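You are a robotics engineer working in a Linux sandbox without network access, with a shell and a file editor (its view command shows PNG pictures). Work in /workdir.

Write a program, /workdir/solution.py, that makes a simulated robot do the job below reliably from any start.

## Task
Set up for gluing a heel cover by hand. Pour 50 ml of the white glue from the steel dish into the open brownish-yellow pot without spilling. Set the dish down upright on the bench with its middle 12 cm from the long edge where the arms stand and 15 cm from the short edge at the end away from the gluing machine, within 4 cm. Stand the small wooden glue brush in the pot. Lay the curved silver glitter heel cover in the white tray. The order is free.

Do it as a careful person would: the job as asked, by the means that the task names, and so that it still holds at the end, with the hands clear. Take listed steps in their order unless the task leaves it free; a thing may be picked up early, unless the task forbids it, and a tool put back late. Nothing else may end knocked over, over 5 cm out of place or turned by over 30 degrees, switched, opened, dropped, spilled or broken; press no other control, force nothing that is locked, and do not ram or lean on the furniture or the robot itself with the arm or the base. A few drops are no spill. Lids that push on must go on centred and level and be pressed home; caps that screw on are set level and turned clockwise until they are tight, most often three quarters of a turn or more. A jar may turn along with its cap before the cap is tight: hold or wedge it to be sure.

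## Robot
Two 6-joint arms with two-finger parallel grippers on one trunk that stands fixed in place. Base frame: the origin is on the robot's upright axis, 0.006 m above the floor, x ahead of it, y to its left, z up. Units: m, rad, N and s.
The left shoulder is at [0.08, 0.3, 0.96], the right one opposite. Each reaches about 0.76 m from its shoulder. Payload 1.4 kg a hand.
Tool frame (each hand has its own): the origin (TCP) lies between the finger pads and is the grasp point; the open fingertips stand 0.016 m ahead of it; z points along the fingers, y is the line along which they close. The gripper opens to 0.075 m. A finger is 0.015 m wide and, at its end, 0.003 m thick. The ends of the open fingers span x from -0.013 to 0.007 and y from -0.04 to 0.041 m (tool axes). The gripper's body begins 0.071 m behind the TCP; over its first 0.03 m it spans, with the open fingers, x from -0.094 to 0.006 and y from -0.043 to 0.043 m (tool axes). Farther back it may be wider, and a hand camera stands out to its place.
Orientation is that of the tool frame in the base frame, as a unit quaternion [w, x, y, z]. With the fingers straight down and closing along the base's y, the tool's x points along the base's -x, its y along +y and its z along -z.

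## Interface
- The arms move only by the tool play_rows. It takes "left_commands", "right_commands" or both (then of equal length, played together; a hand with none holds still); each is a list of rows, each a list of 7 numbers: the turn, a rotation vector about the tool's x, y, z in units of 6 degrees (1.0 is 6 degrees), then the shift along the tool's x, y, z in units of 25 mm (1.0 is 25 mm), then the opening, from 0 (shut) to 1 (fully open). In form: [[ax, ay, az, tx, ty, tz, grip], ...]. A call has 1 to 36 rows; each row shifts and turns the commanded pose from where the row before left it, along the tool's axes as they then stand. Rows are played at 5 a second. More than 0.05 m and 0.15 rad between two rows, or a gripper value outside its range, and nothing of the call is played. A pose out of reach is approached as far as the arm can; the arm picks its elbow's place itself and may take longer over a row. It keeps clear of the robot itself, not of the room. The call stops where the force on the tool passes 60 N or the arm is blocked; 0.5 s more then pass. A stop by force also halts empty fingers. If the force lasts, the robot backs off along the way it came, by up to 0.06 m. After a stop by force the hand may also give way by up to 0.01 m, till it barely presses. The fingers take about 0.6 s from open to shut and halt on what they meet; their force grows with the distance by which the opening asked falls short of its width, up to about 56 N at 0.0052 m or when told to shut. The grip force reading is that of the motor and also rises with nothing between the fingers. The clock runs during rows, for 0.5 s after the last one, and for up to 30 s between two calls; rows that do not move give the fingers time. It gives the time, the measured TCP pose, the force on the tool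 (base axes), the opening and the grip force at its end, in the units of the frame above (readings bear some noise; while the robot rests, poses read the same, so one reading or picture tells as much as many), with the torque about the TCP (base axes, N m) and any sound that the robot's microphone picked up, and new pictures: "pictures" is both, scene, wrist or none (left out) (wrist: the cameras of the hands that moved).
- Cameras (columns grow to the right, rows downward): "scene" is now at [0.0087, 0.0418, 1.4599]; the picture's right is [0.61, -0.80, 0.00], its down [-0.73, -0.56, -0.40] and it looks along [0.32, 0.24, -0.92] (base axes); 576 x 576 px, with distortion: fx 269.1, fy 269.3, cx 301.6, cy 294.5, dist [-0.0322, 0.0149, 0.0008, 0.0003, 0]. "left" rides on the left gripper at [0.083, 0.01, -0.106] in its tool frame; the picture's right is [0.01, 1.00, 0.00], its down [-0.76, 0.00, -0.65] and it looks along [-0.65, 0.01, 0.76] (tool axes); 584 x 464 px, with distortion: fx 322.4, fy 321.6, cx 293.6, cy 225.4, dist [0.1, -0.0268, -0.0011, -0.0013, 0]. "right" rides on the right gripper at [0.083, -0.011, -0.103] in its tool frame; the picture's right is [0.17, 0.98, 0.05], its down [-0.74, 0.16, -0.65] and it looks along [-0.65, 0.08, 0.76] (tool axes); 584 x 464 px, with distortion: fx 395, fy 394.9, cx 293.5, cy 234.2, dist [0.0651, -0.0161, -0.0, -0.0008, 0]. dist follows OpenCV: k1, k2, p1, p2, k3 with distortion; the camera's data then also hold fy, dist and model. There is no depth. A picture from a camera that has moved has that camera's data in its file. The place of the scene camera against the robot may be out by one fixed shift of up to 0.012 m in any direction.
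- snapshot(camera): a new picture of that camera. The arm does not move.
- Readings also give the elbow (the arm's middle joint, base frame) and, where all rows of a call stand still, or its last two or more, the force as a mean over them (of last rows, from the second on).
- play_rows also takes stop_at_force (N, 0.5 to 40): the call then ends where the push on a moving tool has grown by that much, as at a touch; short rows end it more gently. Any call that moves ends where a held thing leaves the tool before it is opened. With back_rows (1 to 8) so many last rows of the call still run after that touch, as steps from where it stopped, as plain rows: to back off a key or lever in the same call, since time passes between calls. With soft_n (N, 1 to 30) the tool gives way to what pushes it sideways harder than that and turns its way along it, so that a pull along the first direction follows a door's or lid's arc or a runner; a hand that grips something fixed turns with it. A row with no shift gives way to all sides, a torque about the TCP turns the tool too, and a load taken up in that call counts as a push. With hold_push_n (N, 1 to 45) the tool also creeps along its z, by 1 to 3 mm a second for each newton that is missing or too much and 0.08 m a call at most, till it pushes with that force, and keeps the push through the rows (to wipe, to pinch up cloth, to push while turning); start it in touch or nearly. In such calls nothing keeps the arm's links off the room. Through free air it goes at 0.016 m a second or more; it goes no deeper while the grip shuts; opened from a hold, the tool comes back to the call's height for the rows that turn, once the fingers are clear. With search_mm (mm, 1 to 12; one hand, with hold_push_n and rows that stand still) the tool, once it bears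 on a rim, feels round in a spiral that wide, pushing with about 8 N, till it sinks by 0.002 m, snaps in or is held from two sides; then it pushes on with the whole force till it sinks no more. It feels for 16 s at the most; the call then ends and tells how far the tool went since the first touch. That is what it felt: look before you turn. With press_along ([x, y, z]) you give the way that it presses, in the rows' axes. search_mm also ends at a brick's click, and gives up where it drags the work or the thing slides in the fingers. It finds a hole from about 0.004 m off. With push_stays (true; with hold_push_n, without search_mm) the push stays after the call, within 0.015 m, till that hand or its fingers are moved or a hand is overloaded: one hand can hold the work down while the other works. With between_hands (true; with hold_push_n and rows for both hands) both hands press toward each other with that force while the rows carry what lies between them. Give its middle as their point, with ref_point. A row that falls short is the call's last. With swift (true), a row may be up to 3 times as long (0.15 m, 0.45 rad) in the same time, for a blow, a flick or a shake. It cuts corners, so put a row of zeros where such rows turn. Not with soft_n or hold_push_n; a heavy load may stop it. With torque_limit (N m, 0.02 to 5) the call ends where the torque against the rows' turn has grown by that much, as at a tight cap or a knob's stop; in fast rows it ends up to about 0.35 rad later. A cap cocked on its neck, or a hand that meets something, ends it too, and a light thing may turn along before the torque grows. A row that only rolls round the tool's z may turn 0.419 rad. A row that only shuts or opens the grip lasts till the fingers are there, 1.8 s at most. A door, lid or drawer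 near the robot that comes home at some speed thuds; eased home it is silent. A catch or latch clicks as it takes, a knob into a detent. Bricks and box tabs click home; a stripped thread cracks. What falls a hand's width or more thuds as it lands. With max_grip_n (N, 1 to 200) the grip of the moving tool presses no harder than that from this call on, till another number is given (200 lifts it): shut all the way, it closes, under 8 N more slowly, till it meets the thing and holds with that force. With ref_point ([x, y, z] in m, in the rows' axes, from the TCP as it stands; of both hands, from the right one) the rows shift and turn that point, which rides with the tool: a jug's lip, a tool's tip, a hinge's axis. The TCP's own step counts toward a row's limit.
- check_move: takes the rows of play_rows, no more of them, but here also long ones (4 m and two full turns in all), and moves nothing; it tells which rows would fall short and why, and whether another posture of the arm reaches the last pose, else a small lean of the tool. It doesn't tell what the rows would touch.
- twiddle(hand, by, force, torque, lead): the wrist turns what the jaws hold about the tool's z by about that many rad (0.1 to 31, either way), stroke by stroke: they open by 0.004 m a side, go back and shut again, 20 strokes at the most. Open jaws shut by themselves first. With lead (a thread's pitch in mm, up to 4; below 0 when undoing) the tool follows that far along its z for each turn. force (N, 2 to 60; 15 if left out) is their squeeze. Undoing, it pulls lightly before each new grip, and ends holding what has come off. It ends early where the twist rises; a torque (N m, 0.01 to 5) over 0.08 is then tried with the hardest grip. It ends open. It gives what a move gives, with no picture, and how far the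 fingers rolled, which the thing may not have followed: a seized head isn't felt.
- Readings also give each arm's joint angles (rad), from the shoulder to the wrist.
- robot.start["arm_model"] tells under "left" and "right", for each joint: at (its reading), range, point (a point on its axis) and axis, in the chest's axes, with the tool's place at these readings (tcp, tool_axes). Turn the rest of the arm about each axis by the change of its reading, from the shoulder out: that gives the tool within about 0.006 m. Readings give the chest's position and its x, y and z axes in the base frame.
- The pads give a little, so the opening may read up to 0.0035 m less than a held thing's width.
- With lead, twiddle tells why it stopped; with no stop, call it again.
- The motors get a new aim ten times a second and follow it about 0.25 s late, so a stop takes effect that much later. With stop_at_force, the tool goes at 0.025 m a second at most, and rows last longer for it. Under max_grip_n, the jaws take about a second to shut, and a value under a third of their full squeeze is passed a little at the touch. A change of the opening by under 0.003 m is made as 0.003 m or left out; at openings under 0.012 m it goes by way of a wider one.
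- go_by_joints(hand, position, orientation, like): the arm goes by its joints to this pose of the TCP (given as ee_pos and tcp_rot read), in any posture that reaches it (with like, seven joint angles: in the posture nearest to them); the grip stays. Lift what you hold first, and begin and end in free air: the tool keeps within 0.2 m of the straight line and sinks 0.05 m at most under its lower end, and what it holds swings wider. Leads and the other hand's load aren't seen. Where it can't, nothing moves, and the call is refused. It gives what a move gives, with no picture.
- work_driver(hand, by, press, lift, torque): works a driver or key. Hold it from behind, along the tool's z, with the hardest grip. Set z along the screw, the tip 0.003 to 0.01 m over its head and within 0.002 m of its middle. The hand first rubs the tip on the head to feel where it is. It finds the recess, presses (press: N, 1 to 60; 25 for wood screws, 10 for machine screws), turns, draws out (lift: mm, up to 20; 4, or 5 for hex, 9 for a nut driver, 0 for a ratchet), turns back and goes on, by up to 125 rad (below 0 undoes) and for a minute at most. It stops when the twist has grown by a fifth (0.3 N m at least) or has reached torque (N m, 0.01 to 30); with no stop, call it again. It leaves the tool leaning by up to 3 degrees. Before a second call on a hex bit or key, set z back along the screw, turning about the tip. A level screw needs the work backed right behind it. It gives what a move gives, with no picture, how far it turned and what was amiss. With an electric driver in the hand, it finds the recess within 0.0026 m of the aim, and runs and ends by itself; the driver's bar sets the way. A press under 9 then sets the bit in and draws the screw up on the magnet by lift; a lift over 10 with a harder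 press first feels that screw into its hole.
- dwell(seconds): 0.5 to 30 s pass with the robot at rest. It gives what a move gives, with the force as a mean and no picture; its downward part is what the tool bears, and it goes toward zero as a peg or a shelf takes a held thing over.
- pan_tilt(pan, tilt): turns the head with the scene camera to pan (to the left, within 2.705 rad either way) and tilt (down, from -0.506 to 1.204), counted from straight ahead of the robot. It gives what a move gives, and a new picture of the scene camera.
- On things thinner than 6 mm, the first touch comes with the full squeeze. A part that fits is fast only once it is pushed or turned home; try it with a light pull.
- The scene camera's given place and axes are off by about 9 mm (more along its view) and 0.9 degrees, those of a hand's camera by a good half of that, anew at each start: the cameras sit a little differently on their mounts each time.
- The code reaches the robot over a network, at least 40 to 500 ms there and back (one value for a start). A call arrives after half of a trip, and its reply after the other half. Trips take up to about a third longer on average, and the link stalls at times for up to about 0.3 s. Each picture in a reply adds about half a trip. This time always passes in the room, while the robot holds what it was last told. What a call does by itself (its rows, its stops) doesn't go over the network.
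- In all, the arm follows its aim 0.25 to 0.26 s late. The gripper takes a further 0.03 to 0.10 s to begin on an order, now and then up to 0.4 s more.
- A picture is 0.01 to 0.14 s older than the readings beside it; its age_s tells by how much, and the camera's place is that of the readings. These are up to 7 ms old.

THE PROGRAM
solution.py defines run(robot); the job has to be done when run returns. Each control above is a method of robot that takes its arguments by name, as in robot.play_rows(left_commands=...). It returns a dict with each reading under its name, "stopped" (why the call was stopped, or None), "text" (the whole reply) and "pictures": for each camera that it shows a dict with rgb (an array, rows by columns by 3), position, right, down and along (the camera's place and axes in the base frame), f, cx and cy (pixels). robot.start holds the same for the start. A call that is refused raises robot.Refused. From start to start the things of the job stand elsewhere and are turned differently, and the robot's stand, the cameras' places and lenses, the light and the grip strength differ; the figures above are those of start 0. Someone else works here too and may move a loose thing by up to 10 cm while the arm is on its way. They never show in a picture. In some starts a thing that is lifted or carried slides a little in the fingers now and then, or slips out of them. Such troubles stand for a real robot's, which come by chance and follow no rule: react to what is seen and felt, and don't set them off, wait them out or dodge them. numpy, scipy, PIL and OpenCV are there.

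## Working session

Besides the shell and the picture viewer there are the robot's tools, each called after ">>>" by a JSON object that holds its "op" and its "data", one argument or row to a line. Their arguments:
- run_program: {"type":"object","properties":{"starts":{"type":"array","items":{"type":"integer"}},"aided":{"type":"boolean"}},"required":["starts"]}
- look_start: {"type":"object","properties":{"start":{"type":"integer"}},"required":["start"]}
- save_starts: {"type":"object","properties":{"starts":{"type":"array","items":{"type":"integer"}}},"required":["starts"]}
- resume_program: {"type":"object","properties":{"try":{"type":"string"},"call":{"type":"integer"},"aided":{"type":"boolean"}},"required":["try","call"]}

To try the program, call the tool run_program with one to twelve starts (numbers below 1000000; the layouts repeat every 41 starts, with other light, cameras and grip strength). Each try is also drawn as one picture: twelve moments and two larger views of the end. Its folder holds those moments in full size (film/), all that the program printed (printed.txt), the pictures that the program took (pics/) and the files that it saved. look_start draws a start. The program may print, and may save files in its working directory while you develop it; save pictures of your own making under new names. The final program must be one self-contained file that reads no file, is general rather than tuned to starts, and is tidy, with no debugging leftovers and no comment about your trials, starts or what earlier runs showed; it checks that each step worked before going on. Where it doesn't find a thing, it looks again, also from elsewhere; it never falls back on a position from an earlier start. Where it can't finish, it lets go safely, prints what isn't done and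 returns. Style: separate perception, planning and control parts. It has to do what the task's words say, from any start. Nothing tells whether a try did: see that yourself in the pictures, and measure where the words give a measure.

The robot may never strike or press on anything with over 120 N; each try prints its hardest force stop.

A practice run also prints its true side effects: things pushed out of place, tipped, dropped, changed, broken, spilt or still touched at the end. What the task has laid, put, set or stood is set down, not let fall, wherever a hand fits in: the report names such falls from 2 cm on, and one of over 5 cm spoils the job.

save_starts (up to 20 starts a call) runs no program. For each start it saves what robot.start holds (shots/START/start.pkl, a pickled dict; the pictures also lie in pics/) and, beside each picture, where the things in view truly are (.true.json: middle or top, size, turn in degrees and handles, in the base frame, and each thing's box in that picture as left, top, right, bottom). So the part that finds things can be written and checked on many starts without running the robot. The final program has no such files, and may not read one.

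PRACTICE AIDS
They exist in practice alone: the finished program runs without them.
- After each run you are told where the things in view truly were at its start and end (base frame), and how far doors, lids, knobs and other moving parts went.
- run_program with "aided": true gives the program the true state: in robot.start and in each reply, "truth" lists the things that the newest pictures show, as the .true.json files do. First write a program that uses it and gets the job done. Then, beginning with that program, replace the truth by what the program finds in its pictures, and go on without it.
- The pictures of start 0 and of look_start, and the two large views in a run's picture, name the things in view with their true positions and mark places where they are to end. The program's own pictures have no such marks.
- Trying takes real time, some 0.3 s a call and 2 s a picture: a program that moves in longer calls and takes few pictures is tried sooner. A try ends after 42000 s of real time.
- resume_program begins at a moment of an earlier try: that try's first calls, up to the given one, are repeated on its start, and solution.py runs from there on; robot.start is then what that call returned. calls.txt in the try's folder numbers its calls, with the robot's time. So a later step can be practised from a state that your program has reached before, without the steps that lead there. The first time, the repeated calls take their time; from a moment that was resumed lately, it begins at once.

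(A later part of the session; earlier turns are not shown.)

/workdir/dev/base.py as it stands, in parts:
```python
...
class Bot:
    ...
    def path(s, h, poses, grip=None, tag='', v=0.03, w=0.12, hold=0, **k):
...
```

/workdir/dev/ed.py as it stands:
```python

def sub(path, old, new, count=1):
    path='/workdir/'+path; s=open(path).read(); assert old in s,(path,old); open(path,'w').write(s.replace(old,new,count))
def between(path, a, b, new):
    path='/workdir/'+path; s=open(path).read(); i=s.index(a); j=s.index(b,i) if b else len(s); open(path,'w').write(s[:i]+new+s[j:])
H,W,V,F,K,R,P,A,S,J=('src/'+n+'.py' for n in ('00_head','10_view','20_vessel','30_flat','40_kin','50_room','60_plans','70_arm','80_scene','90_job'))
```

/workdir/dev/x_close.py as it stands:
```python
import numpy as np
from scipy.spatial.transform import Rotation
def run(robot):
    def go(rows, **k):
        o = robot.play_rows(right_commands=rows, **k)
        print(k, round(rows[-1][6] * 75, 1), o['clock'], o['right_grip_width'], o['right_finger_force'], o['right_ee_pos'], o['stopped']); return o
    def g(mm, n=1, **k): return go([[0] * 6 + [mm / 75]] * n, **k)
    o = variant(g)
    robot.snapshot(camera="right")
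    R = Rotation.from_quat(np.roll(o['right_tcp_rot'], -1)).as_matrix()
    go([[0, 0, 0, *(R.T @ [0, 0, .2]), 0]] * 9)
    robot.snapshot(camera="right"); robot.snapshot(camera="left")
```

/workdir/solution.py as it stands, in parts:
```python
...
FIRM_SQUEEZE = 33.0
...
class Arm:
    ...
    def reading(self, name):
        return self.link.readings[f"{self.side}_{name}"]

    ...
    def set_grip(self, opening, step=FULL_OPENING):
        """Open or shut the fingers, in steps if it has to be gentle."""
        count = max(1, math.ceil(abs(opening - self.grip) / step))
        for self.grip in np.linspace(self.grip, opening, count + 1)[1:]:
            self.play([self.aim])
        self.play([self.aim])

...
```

```bash
cd /workdir && sed -i "s/print(k, round(rows\[-1\]\[6\] \* 75, 1).*; return o/print(k or '', round(rows[-1][6] * 75, 1), o['clock'], round(o['right_grip_width'] * 1000, 1), o['right_finger_force'], o['stopped'] or '', end=' | '); return o/" dev/x_close.py; cp dev/x_close.py solution.py; cat >> solution.py <<'EOF'
def variant(g):
    for n in (3, 1, 0): o = g(n)
    return o
EOF
```

```text
(no output)
```

>>> {"op": "resume_program", "data": {
  "try": "027_start137",
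  "call": 99
}}

```text
start 137: the program ran to its end; ended at 196 s after 7 calls; force stops 0; side effects: glue dish is still touched; picture: runs/036_start137/film.png
truly, at the start (base frame, m): steel glue dish middle [0.65, -0.163, 0.771], turned -126.0 degrees; yellow glue pot middle [0.534, -0.054, 0.793], turned 53.0 degrees; bench back strip top [0.264, 0.099, 0.751], turned 142.0 degrees; glue brush middle [0.551, -0.23, 0.756], turned 178.0 degrees; long glitter heel cover middle [0.385, -0.008, 0.752], its own corners [[0.414, 0.019, 0.751], [0.383, 0.066, 0.751], [0.341, -0.067, 0.752], [0.394, -0.046, 0.751]], 100% lying open; white work tray middle [0.237, 0.119, 0.766], turned 66.0 degrees; rubber stamp middle [0.385, 0.248, 0.791], turned 161.0 degrees; large shoe heel middle [0.481, 0.294, 0.763], turned 80.0 degrees; batch card middle [0.283, 0.316, 0.76], turned 151.0 degrees; glued block of batch cards middle [0.284, 0.31, 0.756], turned 144.0 degrees; tally sheet middle [0.357, 0.43, 0.764], its own corners [[0.464, 0.454, 0.764], [0.37, 0.54, 0.764], [0.249, 0.407, 0.764], [0.343, 0.321, 0.764]], 100% lying open; tally book middle [0.368, 0.442, 0.758], turned 138.0 degrees; small shoe heel middle [0.471, 0.149, 0.76], turned -13.0 degrees; large shoe heel middle [0.546, 0.44, 0.777], turned 118.0 degrees; medium shoe heel middle [0.579, 0.21, 0.762], turned -90.0 degrees; medium shoe heel middle [0.617, 0.35, 0.762], turned -65.0 degrees
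truly, at the end (base frame, m): steel glue dish middle [0.64, -0.166, 0.782], turned -134.0 degrees; yellow glue pot middle [0.534, -0.054, 0.793], turned 53.0 degrees; bench back strip top [0.264, 0.099, 0.751], turned 142.0 degrees; glue brush middle [0.551, -0.23, 0.756], turned 178.0 degrees; long glitter heel cover middle [0.238, 0.126, 0.758], its own corners [[0.266, 0.142, 0.755], [0.242, 0.193, 0.755], [0.197, 0.076, 0.756], [0.25, 0.098, 0.757]], 100% lying open; white work tray middle [0.237, 0.119, 0.766], turned 66.0 degrees; small shoe heel middle [0.632, -0.04, 0.759], turned 9.0 degrees; medium shoe heel middle [0.732, -0.026, 0.762], turned 161.0 degrees; scorched heel middle [0.855, -0.106, 0.764], turned 28.0 degrees; small shoe heel middle [0.686, 0.035, 0.76], turned -62.0 degrees; green scrap tray middle [0.872, -0.128, 0.77], turned 128.0 degrees; scorched heel middle [0.889, -0.15, 0.764], turned -142.0 degrees; medium shoe heel middle [0.586, 0.069, 0.758], turned 163.0 degrees; large shoe heel middle [0.528, 0.093, 0.758], turned 145.0 degrees; medium shoe heel middle [0.594, 0.12, 0.762], turned -19.0 degrees; small shoe heel middle [0.471, 0.149, 0.76], turned -13.0 degrees
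 3.0 189.6 5.0 12.2  |  1.0 190.9 4.5 51.5  |  0.0 192.0 4.5 52.2  |  0 195.2 4.5 52.3  |
```

```bash
cd /workdir && ls && wc -l src/*.py && cat src/70_arm.py
```

```text
__pycache__
dev
pics
runs
shots
solution.py
src
start0
tmp
   150 src/00_head.py
   141 src/10_view.py
   319 src/20_vessel.py
   260 src/30_flat.py
   143 src/40_kin.py
   139 src/50_room.py
   347 src/60_plans.py
   198 src/70_arm.py
   217 src/80_scene.py
   441 src/90_job.py
  2355 total
# =============================================================================
# Control
# =============================================================================
ROW_TIME, ROW_TURN, ROW_SHIFT, MOST_ROWS = 0.2, radians(6), 0.025, 36
BEARING_LAG = 0.012     # friction alone doesn't hold a hand so far above its command
BEARING_FORCE = 13.0    # nor does it add so much to the force
FIRM_SQUEEZE = 33.0


class Link:
    """The robot's controls, with the latest readings kept."""

    def __init__(self, robot):
        self.robot, self.readings = robot, dict(robot.start)

    def call(self, control, **arguments):
        try:
            reply = getattr(self.robot, control)(**arguments)
        except self.robot.Refused as refusal:
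            raise Trouble(f"the robot refused {control}: {refusal}") from refusal
        self.readings.update(reply)
        return reply


def paced(poses, speed, spin):
    """One pose a row along a path, easing in and out of the given top speeds."""
    gaps = [a.gap(b) for a, b in zip(poses, poses[1:])]
    times = np.r_[0, np.cumsum([max(distance / speed, angle / spin, 1e-6) for distance, angle in gaps])]
    count = math.ceil(times[-1] / ROW_TIME + 1.0)
    pace = np.minimum(np.minimum(np.arange(count), np.arange(count)[::-1]) * 0.5 + 0.5, 1.0)
    places = np.interp(np.cumsum(pace) / pace.sum() * times[-1], times, np.arange(len(poses)))
    legs = np.minimum(places.astype(int), len(poses) - 2)
    return [poses[leg].toward(poses[leg + 1], place - leg) for leg, place in zip(legs, places)]


class Arm:
    """Moves one arm through true poses and reads its sensors."""

    def __init__(self, link, side):
        self.link, self.side = link, side
        start = link.readings
        self.aim = self.read_pose           # the commanded pose
        self.trim = np.zeros(3)             # added to commands, against friction and sag
        self.grip = self.opening            # the commanded opening
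        self.load = NO_LOAD                 # balls (tool axes) round what hangs from the fingers
        camera = View(start["pictures"].get(side) or link.call("snapshot", camera=side)["pictures"][side])
        camera.pose = self.aim.inverse() @ camera.pose
        self.model = ArmModel(Kinematics(start["arm_model"][side], np.array(start["chest position"])), camera)
        self.camera_shifts = []

    def reading(self, name):
        return self.link.readings[f"{self.side}_{name}"]

    @property
    def read_pose(self):
        return Pose(np.array(self.reading("ee_pos"), float),
                    Rotation.from_quat(np.roll(self.reading("tcp_rot"), -1)).as_matrix())

    @property
    def pose(self):
        return self.model.as_true(self.read_pose)

    @property
    def goal(self):
        """The true pose that was last asked for."""
        return self.model.as_true(self.aim).shifted(-self.trim)

    @property
    def lag(self):
        """How far the hand stays above the commanded pose."""
        return self.read_pose.p[2] - self.aim.p[2]

    @property
    def opening(self):
        return self.reading("grip_width")

    @property
    def holds(self):
        """Whether the fingers are shut on something."""
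        return self.grip == 0 and self.opening > 0.0012

    @property
    def balls(self):
        return self.model.balls(self.pose, self.opening)

    def play(self, aims):
        """Send one row for each commanded pose."""
        for first in range(0, len(aims), MOST_ROWS):
            rows = []
            for aim in aims[first:first + MOST_ROWS]:
                step, self.aim = self.aim.inverse() @ aim, aim
                rows.append(np.r_[turn_vector(step.R) / ROW_TURN, step.p / ROW_SHIFT,
                                  np.clip(self.grip / FULL_OPENING, 0, 1)].tolist())
            reply = self.link.call("play_rows", **{f"{self.side}_commands": rows})
            if reply["stopped"] or "out of reach" in reply["text"]:
                self.model.berth += 0.008 * ("robot's body" in reply["text"])
                self.stay()
                raise Trouble(f"the {self.side} arm stopped: {reply['stopped'] or 'out of reach'}")

    def stay(self):
        """Make the present pose the commanded one."""
        self.aim, self.trim = self.read_pose, np.zeros(3)
        with suppress(Trouble):
            self.link.call("go_by_joints", hand=self.side, position=self.reading("ee_pos"),
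                           orientation=self.reading("tcp_rot"), like=self.reading("joint angles"))

    def follow(self, *paths, speed=0.1, spin=0.5, wait=0.0):
        """Go along paths (each a pose or a list of poses), slowing down between them."""
        paths = [[path] if isinstance(path, Pose) else path for path in paths]
        for share in (0.7, 0.5, 0.0):
            if min(self.model.slack(pose.shifted(self.trim)) for path in paths for pose in path) < 0.02:
                self.trim = self.trim * share
        aims = [self.aim]
        for path in paths:
            aims += paced([aims[-1]] + [self.model.as_read(pose.shifted(self.trim)) for pose in path], speed, spin)
        if min(map(self.model.kinematics.slack, aims[1:])) < min(self.model.kinematics.slack(self.aim), 0):
            raise Trouble(f"a move is out of the {self.side} arm's reach")
        self.play(aims[1:] + aims[-1:] * round(wait / ROW_TIME))

    def travel(self, room, goal):
        """Go to a pose through free air."""
        route = plan_route(self.model, room, self.goal, goal, max(self.opening, self.grip), self.load)
        self.trim = np.zeros(3)
        self.follow(route, speed=0.22, spin=0.7)

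    def settle(self, within=0.002):
        """Take up what friction and sag have left of the way to the goal."""
        goal = self.goal
        for _ in range(3):
            miss = goal.p - self.pose.p
            trims = [self.trim + share * miss for share in (0.85, 0.4)]
            trims = [t for t in trims if np.linalg.norm(t) < 0.045 and self.model.slack(goal.shifted(t)) > 0.02]
            if np.linalg.norm(miss) < within or not trims:
                return
            self.trim = trims[0]
            self.follow(goal, speed=0.05)

    def allow_for(self, lag):
        """Have later moves make up for so much lag."""
        self.trim = self.trim * FLAT - UP * lag

    def touch_down(self, pose, beyond):
        """Sink to a pose, and at most so far beyond it; return whether the hand has come to bear on something."""
        self.follow(pose.raised(0.016), speed=0.05)
        self.settle()
        free = self.reading("ft_force")[2]
        while self.pose.p[2] > pose.p[2] - beyond:
            height = self.pose.p[2]
            step = np.clip(BEARING_LAG + 0.002 - self.lag, 0.005, min(0.012, height - pose.p[2] + beyond + 0.005))
            self.follow(self.goal.raised(-step), speed=0.025)
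            held_up = self.lag > BEARING_LAG and height - self.pose.p[2] < 0.3 * step
            if held_up or self.reading("ft_force")[2] > free + BEARING_FORCE:
                self.trim = np.zeros(3)
                self.follow(Pose(self.pose.p - UP * 0.004, pose.R))
                return True
        return False

    def press_evenly(self, depth):
        """Press down, and lean sideways till both fingertips bear alike."""
        self.follow(self.goal.raised(-depth), speed=0.04)
        moments = []
        while len(moments) < 12 and (len(moments) < 3 or abs(np.mean(moments[-3:])) > 0.07):
            moments.append(self.pose.R[:, 0] @ self.reading("moment"))
            lean = turn(self.pose.R[:, 0] * np.clip(0.045 * moments[-1], -0.018, 0.018))
            self.follow(self.goal.turned(lean, self.goal.to_world(FOLD_POINT)))

    def set_grip(self, opening, step=FULL_OPENING):
        """Open or shut the fingers, in steps if it has to be gentle."""
        count = max(1, math.ceil(abs(opening - self.grip) / step))
        for self.grip in np.linspace(self.grip, opening, count + 1)[1:]:
            self.play([self.aim])
        self.play([self.aim])

    def shut_gently(self):
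        """Close on a thin wall by millimetres, so that it comes square to the pads without a jerk."""
        self.set_grip(0.009, step=0.005)
        self.set_grip(0.0, step=0.001)
        for change in (-0.0025, 0.003, 0.003):      # fingers that have halted early need a fresh order
            if self.reading("finger_force") < FIRM_SQUEEZE:
                self.set_grip(max(self.opening + change, 0.001))
                self.set_grip(0.0)

    def look(self, calibrate=False):
        """A view from the hand's camera, at its true pose and with the hand masked."""
        view = View(self.link.call("snapshot", camera=self.side)["pictures"][self.side])
        view.pose = self.pose @ self.model.mount
        if calibrate and self.opening > 0.045 and len(self.camera_shifts) < 5:
            shift = camera_offset(view, self.pose, self.opening)
            if shift is not None:
                self.camera_shifts.append(shift)
                self.model.camera_shift = np.median(self.camera_shifts, axis=0)
        view.pose = self.model.camera(self.pose)
        for hull in self.model.hand_hulls(self.opening):
            view.hide(self.pose.to_world(hull))
        view.hide_balls(carried_balls(self.pose, self.load))
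        return view
```

```bash
cd /workdir && cat src/90_job.py
```

```text
def required(plan, what):
    if plan is None:
        raise Trouble(f"no way to {what}")
    return plan


class Step:
    """A part of the job.  `do` begins by looking, so that it can be tried again after any mishap."""

    words = ""
    tries = 6

    def __init__(self, work):
        self.work, self.arm = work, work.hand

    def do(self):
        raise NotImplementedError

    def put_back(self):
        raise NotImplementedError

    def attempt(self):
        """Do the step, and return what kept it from being done, if anything did."""
        for _ in range(self.tries):
            try:
                return self.do()
            except Exception as error:      # whatever went wrong, the hand has to be freed safely
                trouble = error
                self.recover()
            if self.arm.holds or isinstance(trouble, PastMending):
                break
        return trouble

    def recover(self):
        """Put down what the hand still holds, and take it clear."""
        for _ in range(2):
            with suppress(Exception):
                if self.arm.holds:
                    self.put_back()
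                self.arm.load = NO_LOAD
                self.withdraw()

    def withdraw(self):
        arm = self.arm
        rise = self.work.bench.z + 0.12 - arm.goal.p[2]
        if rise > 0.01:
            arm.follow(lifted(arm.model, self.work.room(arm, BRUSH), arm.goal, rise) or arm.goal.raised(0.03))


class LookRound(Step):
    words = "finding the bench, the dish and the pot"
    tries = 3

    def do(self):
        with suppress(Trouble):     # what is missing is looked for again when it is needed
            self.work.survey(THINGS)
        self.work.calibrate()

    def recover(self):
        """The hands are empty and clear of the bench."""


class LayCover(Step):
    words = "laying the heel cover in the tray"
    origin = None       # where the cover was last taken up, and a pose above that
    empty_share = 0.0   # how much of the tray looked like the cover before that was first taken up

    def do(self):
        work = self.work
        arm = self.arm = self.choose_arm()
        if self.lies_in_tray():
            return
        work.inspect(arm, COVER)
        plan = required(self.plan(arm), "take the cover to the tray")
        self.pick_up(plan)
        self.let_down(*self.bring_over_tray(plan))
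        if not self.lies_in_tray():
            raise Trouble("the cover doesn't show in the tray")

    def plan(self, arm):
        work = self.work
        cover, tray = work.locate(COVER), work.locate(TRAY)
        return plan_cover(arm.model, work.room(arm, partner_rests=True), cover, tray)

    def choose_arm(self):
        work = self.work
        plans = {arm: self.plan(arm) for arm in (work.hand, work.other)}
        best = cheapest([plan and (plan.cost + 0.3 * (arm is not self.arm), arm) for arm, plan in plans.items()])
        arm = best[1] if best else self.arm
        if arm is work.other and not arm.model.offset.any():
            work.watch_pot()
        work.rest(work.partner(arm))
        return arm

    def lies_in_tray(self):
        view = self.work.inspect(self.arm, TRAY)
        share = cover_share(view, self.work.places[TRAY], self.work.bench.scale)
        if self.origin is None:
            self.empty_share = share
        return share > self.empty_share + 0.08

    def pick_up(self, plan):
        work, arm = self.work, self.arm
        arm.grip = FOLD_OPENING
        arm.travel(work.room(arm), plan.grasp.raised(0.045))
        above = lifted(arm.model, work.room(arm), plan.grasp, FOLD_LIFT)
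        grasp = work.land_at(arm, COVER, plan.grasp)
        self.origin = grasp, above
        arm.press_evenly(FOLD_PRESS)
        arm.set_grip(0.0, step=0.01)
        arm.follow(grasp.raised(0.02), above, speed=0.08)
        if not arm.holds:
            raise Trouble("the cover slides away under the fingers")
        arm.load = FOLD_LOAD

    def bring_over_tray(self, plan):
        """Hold the cover over the tray; return the pose for letting go and one clear above it."""
        work, arm = self.work, self.arm
        confirmed = False
        for _ in range(4):
            tray, room = work.places[TRAY], work.room(arm)
            release = required(plan_laying(arm.model, room, tray, plan.flip, plan.pitch), "reach into the tray")[1]
            above = lifted(arm.model, room, release, FOLD_LIFT, FOLD_LOAD)
            arm.travel(room, above)
            try:
                return work.home_in(arm, TRAY, release, lambda pose: pose.shifted(0.7 * (above.p - release.p))), above
            except Moved:
                if confirmed:       # the cover merely hides too much of it
                    work.places[TRAY] = tray
                    return release, above
            arm.follow(above)
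            work.inspect(arm, TRAY)
            confirmed = apart(tray.p, work.places[TRAY].p) < 0.015
        raise Trouble("the tray keeps moving")

    def let_down(self, release, above):
        arm = self.arm
        if not arm.holds:
            raise Trouble("the cover has slipped out of the fingers")
        arm.touch_down(release, 0.01)
        arm.follow(arm.goal.raised(0.006))
        arm.set_grip(laying_opening(release), step=0.022)
        arm.load = NO_LOAD
        arm.follow(above, speed=0.08)

    def put_back(self):
        self.withdraw()
        self.arm.travel(self.work.room(self.arm), self.origin[1])
        self.let_down(*self.origin)


class DishStep(Step):
    """What the steps with the dish have in common."""

    def room(self):
        return self.work.room(self.arm, DISH)

    def pick_up(self, plan_use=None):
        work, arm = self.work, self.arm
        grasp = required(plan_dish(arm.model, self.room(), work.places[DISH], plan_use), "handle the dish")[1]
        arm.grip = WALL_OPENING
        arm.travel(work.room(arm), backed_off(grasp, 0.07))
        grasp = work.home_in(arm, DISH, grasp,
                             lambda pose: backed_off(pose, 0.055), lambda pose: backed_off(pose, 0.03))
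        arm.follow(grasp, speed=0.04)
        arm.settle(0.0015)
        self.in_hand = work.places[DISH].carried(arm.pose.inverse())
        arm.shut_gently()
        arm.follow(grasp.raised(0.025), speed=0.04)
        arm.settle(0.005)
        self.check_hold()

    def measure_hold(self):
        """See how the dish sits in the fingers."""
        tool = self.arm.pose
        if not self.arm.holds:
            raise Trouble("the dish is not in the hand")
        finder = VesselFinder(self.arm.look())
        dish = finder.find_held(self.in_hand.carried(tool), tool.to_world(WALL_POINT), tool.R[:, 1])
        self.in_hand = dish.carried(tool.inverse())

    def check_hold(self):
        self.measure_hold()
        if hold_depth(self.in_hand) < LEAST_HOLD:
            raise Trouble("the dish has slid in the fingers")

    def carry(self, end, check=None):
        """Lift the dish and take it level to a pose, with a check before it goes on its way."""
        path = level_carry(self.arm.model, self.room(), self.in_hand, self.arm.goal, end)
        self.arm.follow(path[0], speed=0.06, spin=0.35)
        if check:
            check()
        self.arm.follow(path[1:], end, speed=0.07, spin=0.35)

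    def set_down(self, spot):
        work, arm = self.work, self.arm

        def release():
            return required(plan_set_down(arm.model, self.room(), self.in_hand, arm.goal, spot), "set the dish down")[1]

        if apart(arm.goal.p, release().p) > 0.015:
            self.carry(release().raised(0.03))
        self.measure_hold()
        arm.touch_down(release(), 0.035)
        work.places[DISH] = self.in_hand.carried(arm.pose).but(axis=UP)
        arm.set_grip(WALL_OPENING, step=0.01)
        arm.follow(backed_off(arm.pose, 0.045), speed=0.05)
        self.withdraw()

    def put_back(self):
        here = self.in_hand.carried(self.arm.goal).p
        for spot in sorted((self.work.bench.goal, self.work.places[DISH].foot), key=lambda spot: apart(spot, here)):
            with suppress(Trouble):
                if self.arm.holds:
                    self.set_down(spot)


class PourGlue(DishStep):
    """The dish is its own measure: its tilt sets how much stays in it, its level tells how much has left."""

    words = "pouring 50 ml of glue into the pot"
    poured = 0.0        # ml in the pot
    total = None        # ml in the dish and the pot together
    tipped = False      # since the dish's level was last read

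    def do(self):
        self.take_stock()
        if self.poured < POUR_ML - POUR_SHORT:
            self.pour_from(self.work.places[DISH], self.total - POUR_ML)
            self.take_stock()
        if self.poured < POUR_ML - POUR_SHORT:
            raise Trouble(f"only about {self.poured:.0f} ml are in the pot")
        if self.poured > POUR_ML + 2 * POUR_SHORT:
            raise PastMending(f"about {self.poured:.0f} ml are in the pot")

    def take_stock(self):
        """Read the level in the standing dish."""
        self.work.rest(self.work.other)
        self.work.inspect(self.arm, DISH)
        content = self.work.places[DISH].content()
        if self.tipped:
            drop = self.total - content
            self.poured = drop + np.clip(self.poured - drop, -4, 4) / 2
        self.total, self.tipped = content + self.poured, False

    def pour_from(self, dish, keep):
        """Take up the dish, pour till so many ml are left in it, and set it down."""
        work, arm = self.work, self.arm
        work.watch_pot()
        eye, most = work.other.model.camera(work.other.pose).p, tilt_keeping(dish, keep - 5)
        self.pot, self.tilt, self.tilt_error = work.places[POT], 0.0, 0.0

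        def plan(in_hand):
            return plan_pour(arm.model, self.room(), in_hand, self.pot, most, eye)

        self.pick_up(plan)
        self.pour = required(plan(self.in_hand), "pour from the dish")
        self.carry(pour_pose(self.in_hand, self.pour, self.pot, 0.0).raised(UNAIMED_RISE), self.check_hold)
        arm.settle()
        self.check_hold()
        try:
            self.line_up(max(tilt_keeping(dish, dish.content()) - radians(10), 0.0))
            self.meter(dish, keep)
        finally:
            if arm.holds:
                self.tip(0.0, spin=0.3, wait=2.0)
        self.set_down(work.bench.goal)

    def line_up(self, tilt):
        """Bring the lip over the pot, at a tilt at which nothing runs yet."""
        self.tip(tilt, spin=0.15, rise=UNAIMED_RISE)
        self.tipping_lag = self.arm.lag         # enough to let the dish sink onto the pot
        self.arm.settle()
        if not self.aim(reach=0.045, most=0.07):
            raise Trouble("the dish doesn't show beside the pot")
        self.tip(tilt, spin=0.15)
        self.arm.settle()
        self.aim(most=0.008)

    def meter(self, dish, keep):
        arm, missing, self.tipped = self.arm, POUR_ML - self.poured, True
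        for spare in [ml for ml in (32, 18, 8) if ml < missing - 5] + [3, 0]:
            opening = arm.opening
            tilt = angle_between(arm.pose.R @ self.in_hand.axis, UP) + self.tilt_error
            arm.allow_for(self.tipping_lag)
            self.tip(self.tilt + max(tilt_keeping(dish, keep + spare) - tilt, 0), spin=0.06, wait=1.0 if spare else 3.0)
            self.poured, self.tipping_lag = POUR_ML - spare, (self.tipping_lag + arm.lag) / 2
            if opening - arm.opening > 0.0006:
                self.check_hold()
            self.aim()

    def tip(self, tilt, spin, wait=0.0, rise=0.0):
        tilts, self.tilt = np.linspace(self.tilt, tilt, 10)[1:], tilt
        self.arm.follow([pour_pose(self.in_hand, self.pour, self.pot, angle).raised(rise) for angle in tilts],
                        speed=0.04, spin=spin, wait=wait)

    def aim(self, reach=0.02, most=0.002):
        """See the dish and the pot in one picture and mend the aim, by so much at most; return whether they show."""
        pot, dish = self.work.places[POT], self.in_hand.carried(self.arm.pose)
        expected = dish.shifted(pot.p - self.pot.p).run_level()
        view = self.work.check_pot(expected.hull(0.006))
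        seen = VesselFinder(view).find_afar(expected, reach)
        if seen is None or seen.support < 0.65:
            return False
        miss = expected.p - seen.p
        self.pot = self.pot.shifted(miss * most / max(np.linalg.norm(miss), most))
        tilt = self.tipped and read_tilt(view, seen, dish.axis)
        if tilt and tilt > radians(30):     # before that, the glue covers the whole floor
            self.tilt_error += 0.6 * (tilt - angle_between(dish.axis, UP) - self.tilt_error)
        return True


class PlaceDish(DishStep):
    words = "setting the dish down by the bench's corner"

    def do(self):
        self.work.rest(self.work.other)
        if not self.stands_at_goal():
            self.pick_up()
            self.set_down(self.work.bench.goal)
            if not self.stands_at_goal():
                raise Trouble("the dish stands too far from its place")

    def stands_at_goal(self):
        self.work.inspect(self.arm, DISH)
        return apart(self.work.places[DISH].p, self.work.bench.goal) < 0.03


class StandBrush(Step):
    words = "standing the brush in the pot"

    def do(self):
        work = self.work
        work.rest(work.other)
        before = self.look_into_pot()
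        self.fetch()
        self.stand()
        work.rest(work.other)
        if changed_share(before, self.look_into_pot()) < 0.02:
            del work.places[BRUSH]
            raise Trouble("the brush doesn't show in the pot")

    def look_into_pot(self):
        return VesselFinder(self.work.inspect(self.arm, POT)).opening(self.work.places[POT])

    def fetch(self):
        work, arm = self.work, self.arm
        for _ in range(3):
            work.inspect(arm, BRUSH)
            plan = required(plan_brush(arm.model, work.room(arm, BRUSH), work.places[BRUSH], work.places[POT]),
                            "take the brush to the pot")
            self.pick_up(plan.grasp)
            if plan.stopover is None:
                return
            self.lay_down(plan.stopover)
        raise Trouble("no hold on the brush lets it be stood up")

    def pick_up(self, planned):
        work, arm = self.work, self.arm
        arm.grip = BRUSH_OPENING
        arm.travel(work.room(arm), planned.raised(0.04))
        above = lifted(arm.model, work.room(arm, BRUSH), planned, BRUSH_LIFT)
        grasp = work.land_at(arm, BRUSH, planned)
        along = work.places[BRUSH].R[:, 0]      # across it, the fingers centre the brush themselves
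        self.origin = grasp.shifted(along * (along @ (arm.pose.p - grasp.p)))
        self.in_hand = self.origin.inverse() @ work.places[BRUSH]
        arm.set_grip(0.0, step=0.013)
        if not 0.003 < arm.opening < 0.014:
            arm.set_grip(BRUSH_OPENING)
            raise Trouble("the fingers missed the brush")
        del work.places[BRUSH]
        arm.load = brush_load(self.in_hand, work.bench.scale)
        arm.follow(above, speed=0.08)

    def lay_down(self, release):
        work, arm = self.work, self.arm
        arm.travel(work.room(arm), release.raised(0.04))
        arm.touch_down(release, 0.025)
        work.places[BRUSH], arm.load = arm.pose @ self.in_hand, NO_LOAD
        arm.set_grip(BRUSH_OPENING, step=0.013)
        self.withdraw()

    def bring_over_pot(self):
        """Hold the brush upright over the pot, as seen from just beside; return the pose for letting go."""
        work, arm = self.work, self.arm
        for _ in range(4):
            pot, room = work.places[POT], work.room(arm)
            release = required(plan_standing(arm.model, room, pot, self.in_hand), "stand the brush up")[1]
            arm.travel(room, plan_glance(arm.model, room, over_rim(release, pot), arm.load))
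            arm.settle(0.003)
            if not work.sight(arm, POT):
                work.inspect(arm, POT)
            release = release.shifted(work.places[POT].p - pot.p)
            above = over_rim(release, pot)
            if apart(pot.p, work.places[POT].p) < 0.015 and min(map(arm.model.slack, (release, above))) > 0.04:
                arm.travel(work.room(arm), above)
                return release
        raise Trouble("the brush can't be brought over the pot")

    def stand(self):
        work, arm = self.work, self.arm
        doubted = None
        for _ in range(3):
            release, pot = self.bring_over_pot(), work.places[POT]
            arm.settle(0.003)
            arm.follow(release.raised(0.03), speed=0.06)
            seen = VesselFinder(arm.look()).find(pot, 0.015)
            if seen and apart(seen.p, pot.p) < 0.015 or doubted and apart(doubted.p, pot.p) < 0.01:
                return self.let_go(release)
            doubted = pot
            arm.follow(over_rim(release, pot), speed=0.06)
        raise Trouble("the pot keeps moving")

    def let_go(self, release):
        arm = self.arm
        if not arm.holds:
            raise Trouble("the brush has slipped out of the fingers")
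        arm.touch_down(release, 0.002)
        arm.set_grip(BRUSH_OPENING, step=0.009)
        arm.load = NO_LOAD
        arm.follow(release.shifted(UP * 0.025 - release.R[:, 2] * 0.04), speed=0.06)
        self.work.places[BRUSH] = release @ self.in_hand

    def put_back(self):
        arm, pot = self.arm, self.work.places[POT]
        rise = pot.centre[2] + BRUSH_LENGTH - arm.goal.p[2]
        if rise > 0 and apart(arm.goal.p, pot.p) < 0.06:
            arm.follow(arm.goal.raised(rise), speed=0.05)
        self.lay_down(self.origin)


def run(robot):
    work = Workplace(robot)
    lost = LookRound(work).attempt()
    for step in (LayCover(work), PourGlue(work), PlaceDish(work), StandBrush(work)):
        trouble = lost or ("a hand is not free" if work.hand.holds or work.other.holds else step.attempt())
        print(f"Not done: {step.words}: {trouble}." if trouble else f"Done: {step.words}.")
    for arm in (work.other, work.hand):
        with suppress(Trouble):
            if not arm.holds:
                work.rest(arm)
```

```bash
cd /workdir && cat dev/x_close.py; cat dev/t_close.py; cat dev/v_pics.py; ls runs | tail -20; cat runs/036*/printed.txt | tail -30
```

```text
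import numpy as np
from scipy.spatial.transform import Rotation
def run(robot):
    def go(rows, **k):
        o = robot.play_rows(right_commands=rows, **k)
        print(k or '', round(rows[-1][6] * 75, 1), o['clock'], round(o['right_grip_width'] * 1000, 1), o['right_finger_force'], o['stopped'] or '', end=' | '); return o
    def g(mm, n=1, **k): return go([[0] * 6 + [mm / 75]] * n, **k)
    o = variant(g)
    robot.snapshot(camera="right")
    R = Rotation.from_quat(np.roll(o['right_tcp_rot'], -1)).as_matrix()
    go([[0, 0, 0, *(R.T @ [0, 0, .2]), 0]] * 9)
    robot.snapshot(camera="right"); robot.snapshot(camera="left")
from lib import *
for r in sorted(glob.glob(f'/workdir/runs/{sys.argv[1]}*')):
    L=load(r.split('/')[-1]); s=''
    for i,(_,o) in enumerate(L):
        if i and 'shut_gently' in o['stack'] and o['control']=='play_rows':
            a=round(o['args']['right_commands'][-1][6]*75,1)
            if a>20: s+=f'\n  [{i}]'
            if a<12: s+=f" {a:g}:{o['right_grip_width']*1000:.1f}/{o['right_finger_force']:.0f}"+'~'*(o['clock']-L[i-1][1]['last']['clock']>4)+'!'*bool(o['stopped'])
    print(r[-4:],s)
import sys,glob,cv2,numpy as np
ims=[]
for r in sys.argv[1:]:
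    f=sorted(glob.glob(f'/workdir/runs/{r}*/pics/*_right.png'))[-1]; im=cv2.imread(f)[:260,200:]; im=cv2.resize(im,None,fx=1.3,fy=1.3); cv2.putText(im,r,(2,14),0,.5,(0,0,255),1); ims.append(im)
while len(ims)%2: ims.append(ims[0]*0)
cv2.imwrite('/workdir/tmp/a.png',np.vstack([np.hstack(ims[k:k+2]) for k in range(0,len(ims),2)]))
031_start137
032_start137
033_start101
033_start137
033_start160
033_start857
034_start137
035_start1003
035_start1100
035_start1233
035_start1358
035_start1499
035_start1573
035_start1640
035_start1733
035_start1829
035_start1937
035_start2038
035_start2139
036_start137
 3.0 189.6 5.0 12.2  |  1.0 190.9 4.5 51.5  |  0.0 192.0 4.5 52.2  |  0 195.2 4.5 52.3  | 
```

```bash
cd /workdir && OMP_NUM_THREADS=1 python dev/v_pics.py 036; OMP_NUM_THREADS=1 python dev/t_close.py 035 | cut -c1-220 | head -60
```

```text
1003 
  [101] 9:8.1/0 9:8.1/0 8:8.1/0 7:8.1/0 6:6.4/0 5:6.4/0 4:5.5/12 3:5.5/20 2:5.3/24 1:5.1/50 0:5.1/50 0:5.1/50
1100 
  [99] 9:9.6/0 9:9.6/0 8:9.6/0 7:7.3/0 6:7.3/0 5:5.3/5!
  [133] 9:9.6/0 9:9.6/0 8:9.6/0 7:6.6/0 6:5.9/0 5:4.6/48 4:5.0/12 3:5.0/22 2:5.0/33 1:4.6/58 0:4.6/57 0:4.6/57
1233 
  [89] 9:8.7/0 9:8.7/0 8:8.7/0 7:8.7/0 6:6.0/4 5:5.0/52!
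  [125] 9:9.3/0 9:9.3/0 8:9.3/0 7:6.2/1 6:6.2/0~ 5:5.1/51!
  [163] 9:8.7/0 9:8.7/0 8:8.7/0 7:8.7/0 6:5.9/3 5:5.1/54!
  [198] 9:8.3/0 9:8.3/0 8:8.3/0 7:8.3/0 6:6.1/1 5:5.0/51 4:5.4/8 3:5.3/17 2:5.2/29 1:4.9/58 0:4.9/58 0:4.9/58
1358 
  [82] 9:8.6/0 9:8.6/0 8:8.6/0 7:8.6/0 6:6.8/0 5:6.8/0 4:5.7/47 3:5.5/18 2:5.2/28 1:4.9/56 0:4.9/57 0:4.9/56
1499 
  [77] 9:9.5/0 9:9.5/0 8:9.5/0 7:5.9/0 6:5.9/0 5:5.9/0 4:5.6/10 3:5.3/18 2:5.3/28 1:4.9/58 0:4.9/58 0:4.9/58
1573 
  [94] 9:8.8/0 9:8.8/0 8:8.8/0 7:7.7/0 6:7.7/0 5:5.1/56!
  [126] 9:9.2/0 9:9.2/0 8:9.2/0 7:6.6/1 6:6.8/0 5:6.8/0 4:5.3/13 3:5.3/19 2:5.1/29 1:4.8/59 0:4.8/60 0:4.8/59
1640 
  [81] 9:9.1/0 9:9.1/0 8:9.1/0 7:6.0/0 6:6.0/0 5:6.0/0 4:5.0/6 3:4.8/12 2:4.8/22 1:4.6/56 0:4.6/56 0:4.6/56
1733 
  [87] 9:8.4/0 9:8.4/0 8:8.4/0 7:8.4/0 6:5.7/0 5:5.7/0 4:5.7/0 3:4.9/10 2:4.3/18 1:4.1/56 0:4.1/56 0:4.1/56
1829 
  [77] 9:8.9/0 9:8.9/0 8:8.9/0 7:7.8/0 6:7.8/0 5:4.9/50!
  [112] 9:8.9/0 9:8.9/0 8:8.9/0 7:6.2/0 6:5.9/0 5:5.9/0 4:3.8/53!
  [143] 9:8.9/0 9:8.9/0 8:8.9/0 7:8.9/0 6:5.4/0 5:5.4/0 4:5.4/0 3:4.3/9 2:4.3/15 1:3.8/53 0:3.5/53 0:3.5/53
1937 
  [87] 9:9.5/0 9:9.5/0 8:9.5/0 7:6.6/0 6:6.6/0 5:6.6/0 4:4.4/57 3:4.6/14 2:4.4/22 1:4.2/57 0:4.2/57 0:4.2/57
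  [134] 9:9.0/0 9:9.0/0 8:9.0/0 7:7.9/0 6:5.7/0 5:5.7/0 4:5.7/0 3:4.2/8 2:4.0/22 1:3.5/57 0:3.5/57 0:3.5/57
2038 
  [85] 9:8.4/0 9:8.4/0 8:8.4/0 7:8.4/0 6:5.4/3 5:5.4/3 4:5.1/8 3:4.8/17 2:4.8/22 1:4.5/59 0:4.5/58 0:4.5/59
  [173] 9:9.9/1 9:9.9/0 8:7.5/0 7:7.5/0 6:7.5/0 5:4.8/1 4:3.6/58 3:4.2/9 2:4.2/17 1:3.6/59 0:3.6/59 0:3.6/59
  [240] 9:8.1/0 9:8.1/0 8:8.1/0 7:8.1/0 6:6.3/0 5:5.1/6 4:5.1/6 3:4.8/17 2:4.8/23 1:4.2/59 0:4.2/60 0:4.2/59
2139 
  [80] 9:8.9/0 9:8.9/0 8:8.9/0 7:7.4/0 6:7.4/0 5:4.6/1 4:4.3/1 3:3.1/60!
  [116] 9:9.4/0 9:9.4/0 8:9.4/0 7:7.2/0 6:7.2/0 5:4.8/0 4:4.8/0 3:4.8/0 2:3.4/59 1:3.1/60 0:3.1/59 0:3.1/59
```

View /workdir/tmp/a.png

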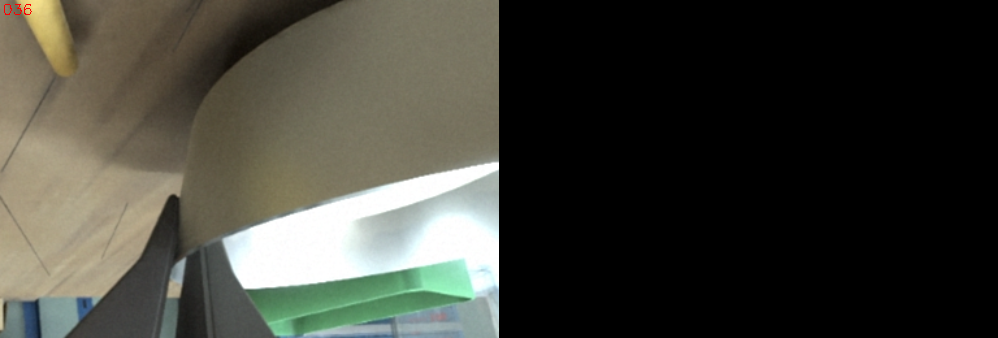

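```bash
cd /workdir && cat > tmp/e.py <<'EOF'
import sys; sys.path.insert(0,'dev')
from ed import *
sub(A,'''        """Close on a thin wall by millimetres, so that it comes square to the pads without a jerk."""
        self.set_grip(0.009, step=0.005)
        self.set_grip(0.0, step=0.001)
        for change in (-0.0025, 0.003, 0.003):      # fingers that have halted early need a fresh order
            if self.reading("finger_force") < FIRM_SQUEEZE:
                self.set_grip(max(self.opening + change, 0.001))
''','''        """Close on a thin wall by the least steps, so that it comes square to the pads without a jerk."""
        self.set_grip(0.013, step=0.005)
        while self.grip > 0:
            self.set_grip(max(min(self.grip, self.opening) - GRIP_STEP, 0.0))
        for change in (-GRIP_STEP, GRIP_STEP, GRIP_STEP):       # fingers that have halted early need a fresh order
            if self.reading("finger_force") < FIRM_SQUEEZE:
                self.set_grip(max(self.opening + change, 0.002))
''')
sub(A,'''FIRM_SQUEEZE = 33.0
''','''FIRM_SQUEEZE = 33.0
GRIP_STEP = 0.0033      # the gripper makes a smaller change by way of a wider opening
''')
EOF
python tmp/e.py && dev/build.sh shim.py trace.py && grep -n "WALL_OPENING =" src/*.py && cat dev/build.sh && cat dev/shim.py && wc -l solution.py && python -c "
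used=[42,44,45,49,52,55,58,61,64,65,69,72,78,79,101,137,160,205,290,334,419,508,640,750,857,972,1003,1100,1233,1358,1499,1573,1640,1733,1829,1937,2038,2139]
import collections
print(sorted(collections.Counter(u%41 for u in used).items()))
print([l for l in range(41) if l not in [u%41 for u in used[14:]]])"
```

```text
2449 solution.py
src/60_plans.py:198:WALL_OPENING = 0.028
#!/bin/bash
cd /workdir; cat src/[0-9]*.py > solution.py
for f in "$@"; do cat dev/$f >> solution.py; done
python -m py_compile solution.py && wc -l solution.py

# ---- dev shim ----
import pickle, time, traceback
np.set_printoptions(precision=4, suppress=True, linewidth=170)
class Proxy:
    def __init__(s, robot):
        s._r = robot; s.start = robot.start; s.Refused = robot.Refused; s.log = [('start', dict(robot.start))]; s.T = {}; s.tag = ''
        s.last = dict(robot.start); s.note(robot.start); s.t0 = time.time(); s.extra = {}
    def note(s, o):
        for x in o.get('truth') or []: s.T[x['name']] = x
    def __getattr__(s, name):
        f = getattr(s._r, name)
        def g(**k):
            t = time.time(); o = f(**k); d = dict(o); s.note(o)
            if 'left_ee_pos' in o: s.last = {a: b for a, b in o.items() if a not in ('pictures', 'truth', 'text')}
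            d.update(last=s.last, args=k, control=name, wall=(t - s.t0, time.time() - t),
                     stack='/'.join(f.name for f in traceback.extract_stack()[-7:-1]))
            for a, b in s.extra.items(): d[a] = b()
            s.log.append((s.tag, d)); return o
        return g
    def save(s): pickle.dump(s.log, open('log.pkl', 'wb')); print('wall', round(time.time() - s.t0), 'clock', s.last['clock'], 'calls', len(s.log))
2449 solution.py
[(0, 2), (1, 1), (3, 3), (4, 1), (5, 1), (6, 1), (7, 1), (8, 1), (9, 1), (10, 1), (11, 2), (12, 1), (14, 2), (15, 1), (16, 1), (17, 1), (19, 2), (20, 1), (23, 2), (24, 1), (25, 2), (28, 1), (29, 2), (31, 1), (34, 1), (37, 3), (38, 1)]
[1, 2, 4, 8, 13, 17, 18, 20, 21, 22, 24, 26, 27, 28, 30, 31, 32, 33, 35, 36, 38, 39, 40]
```

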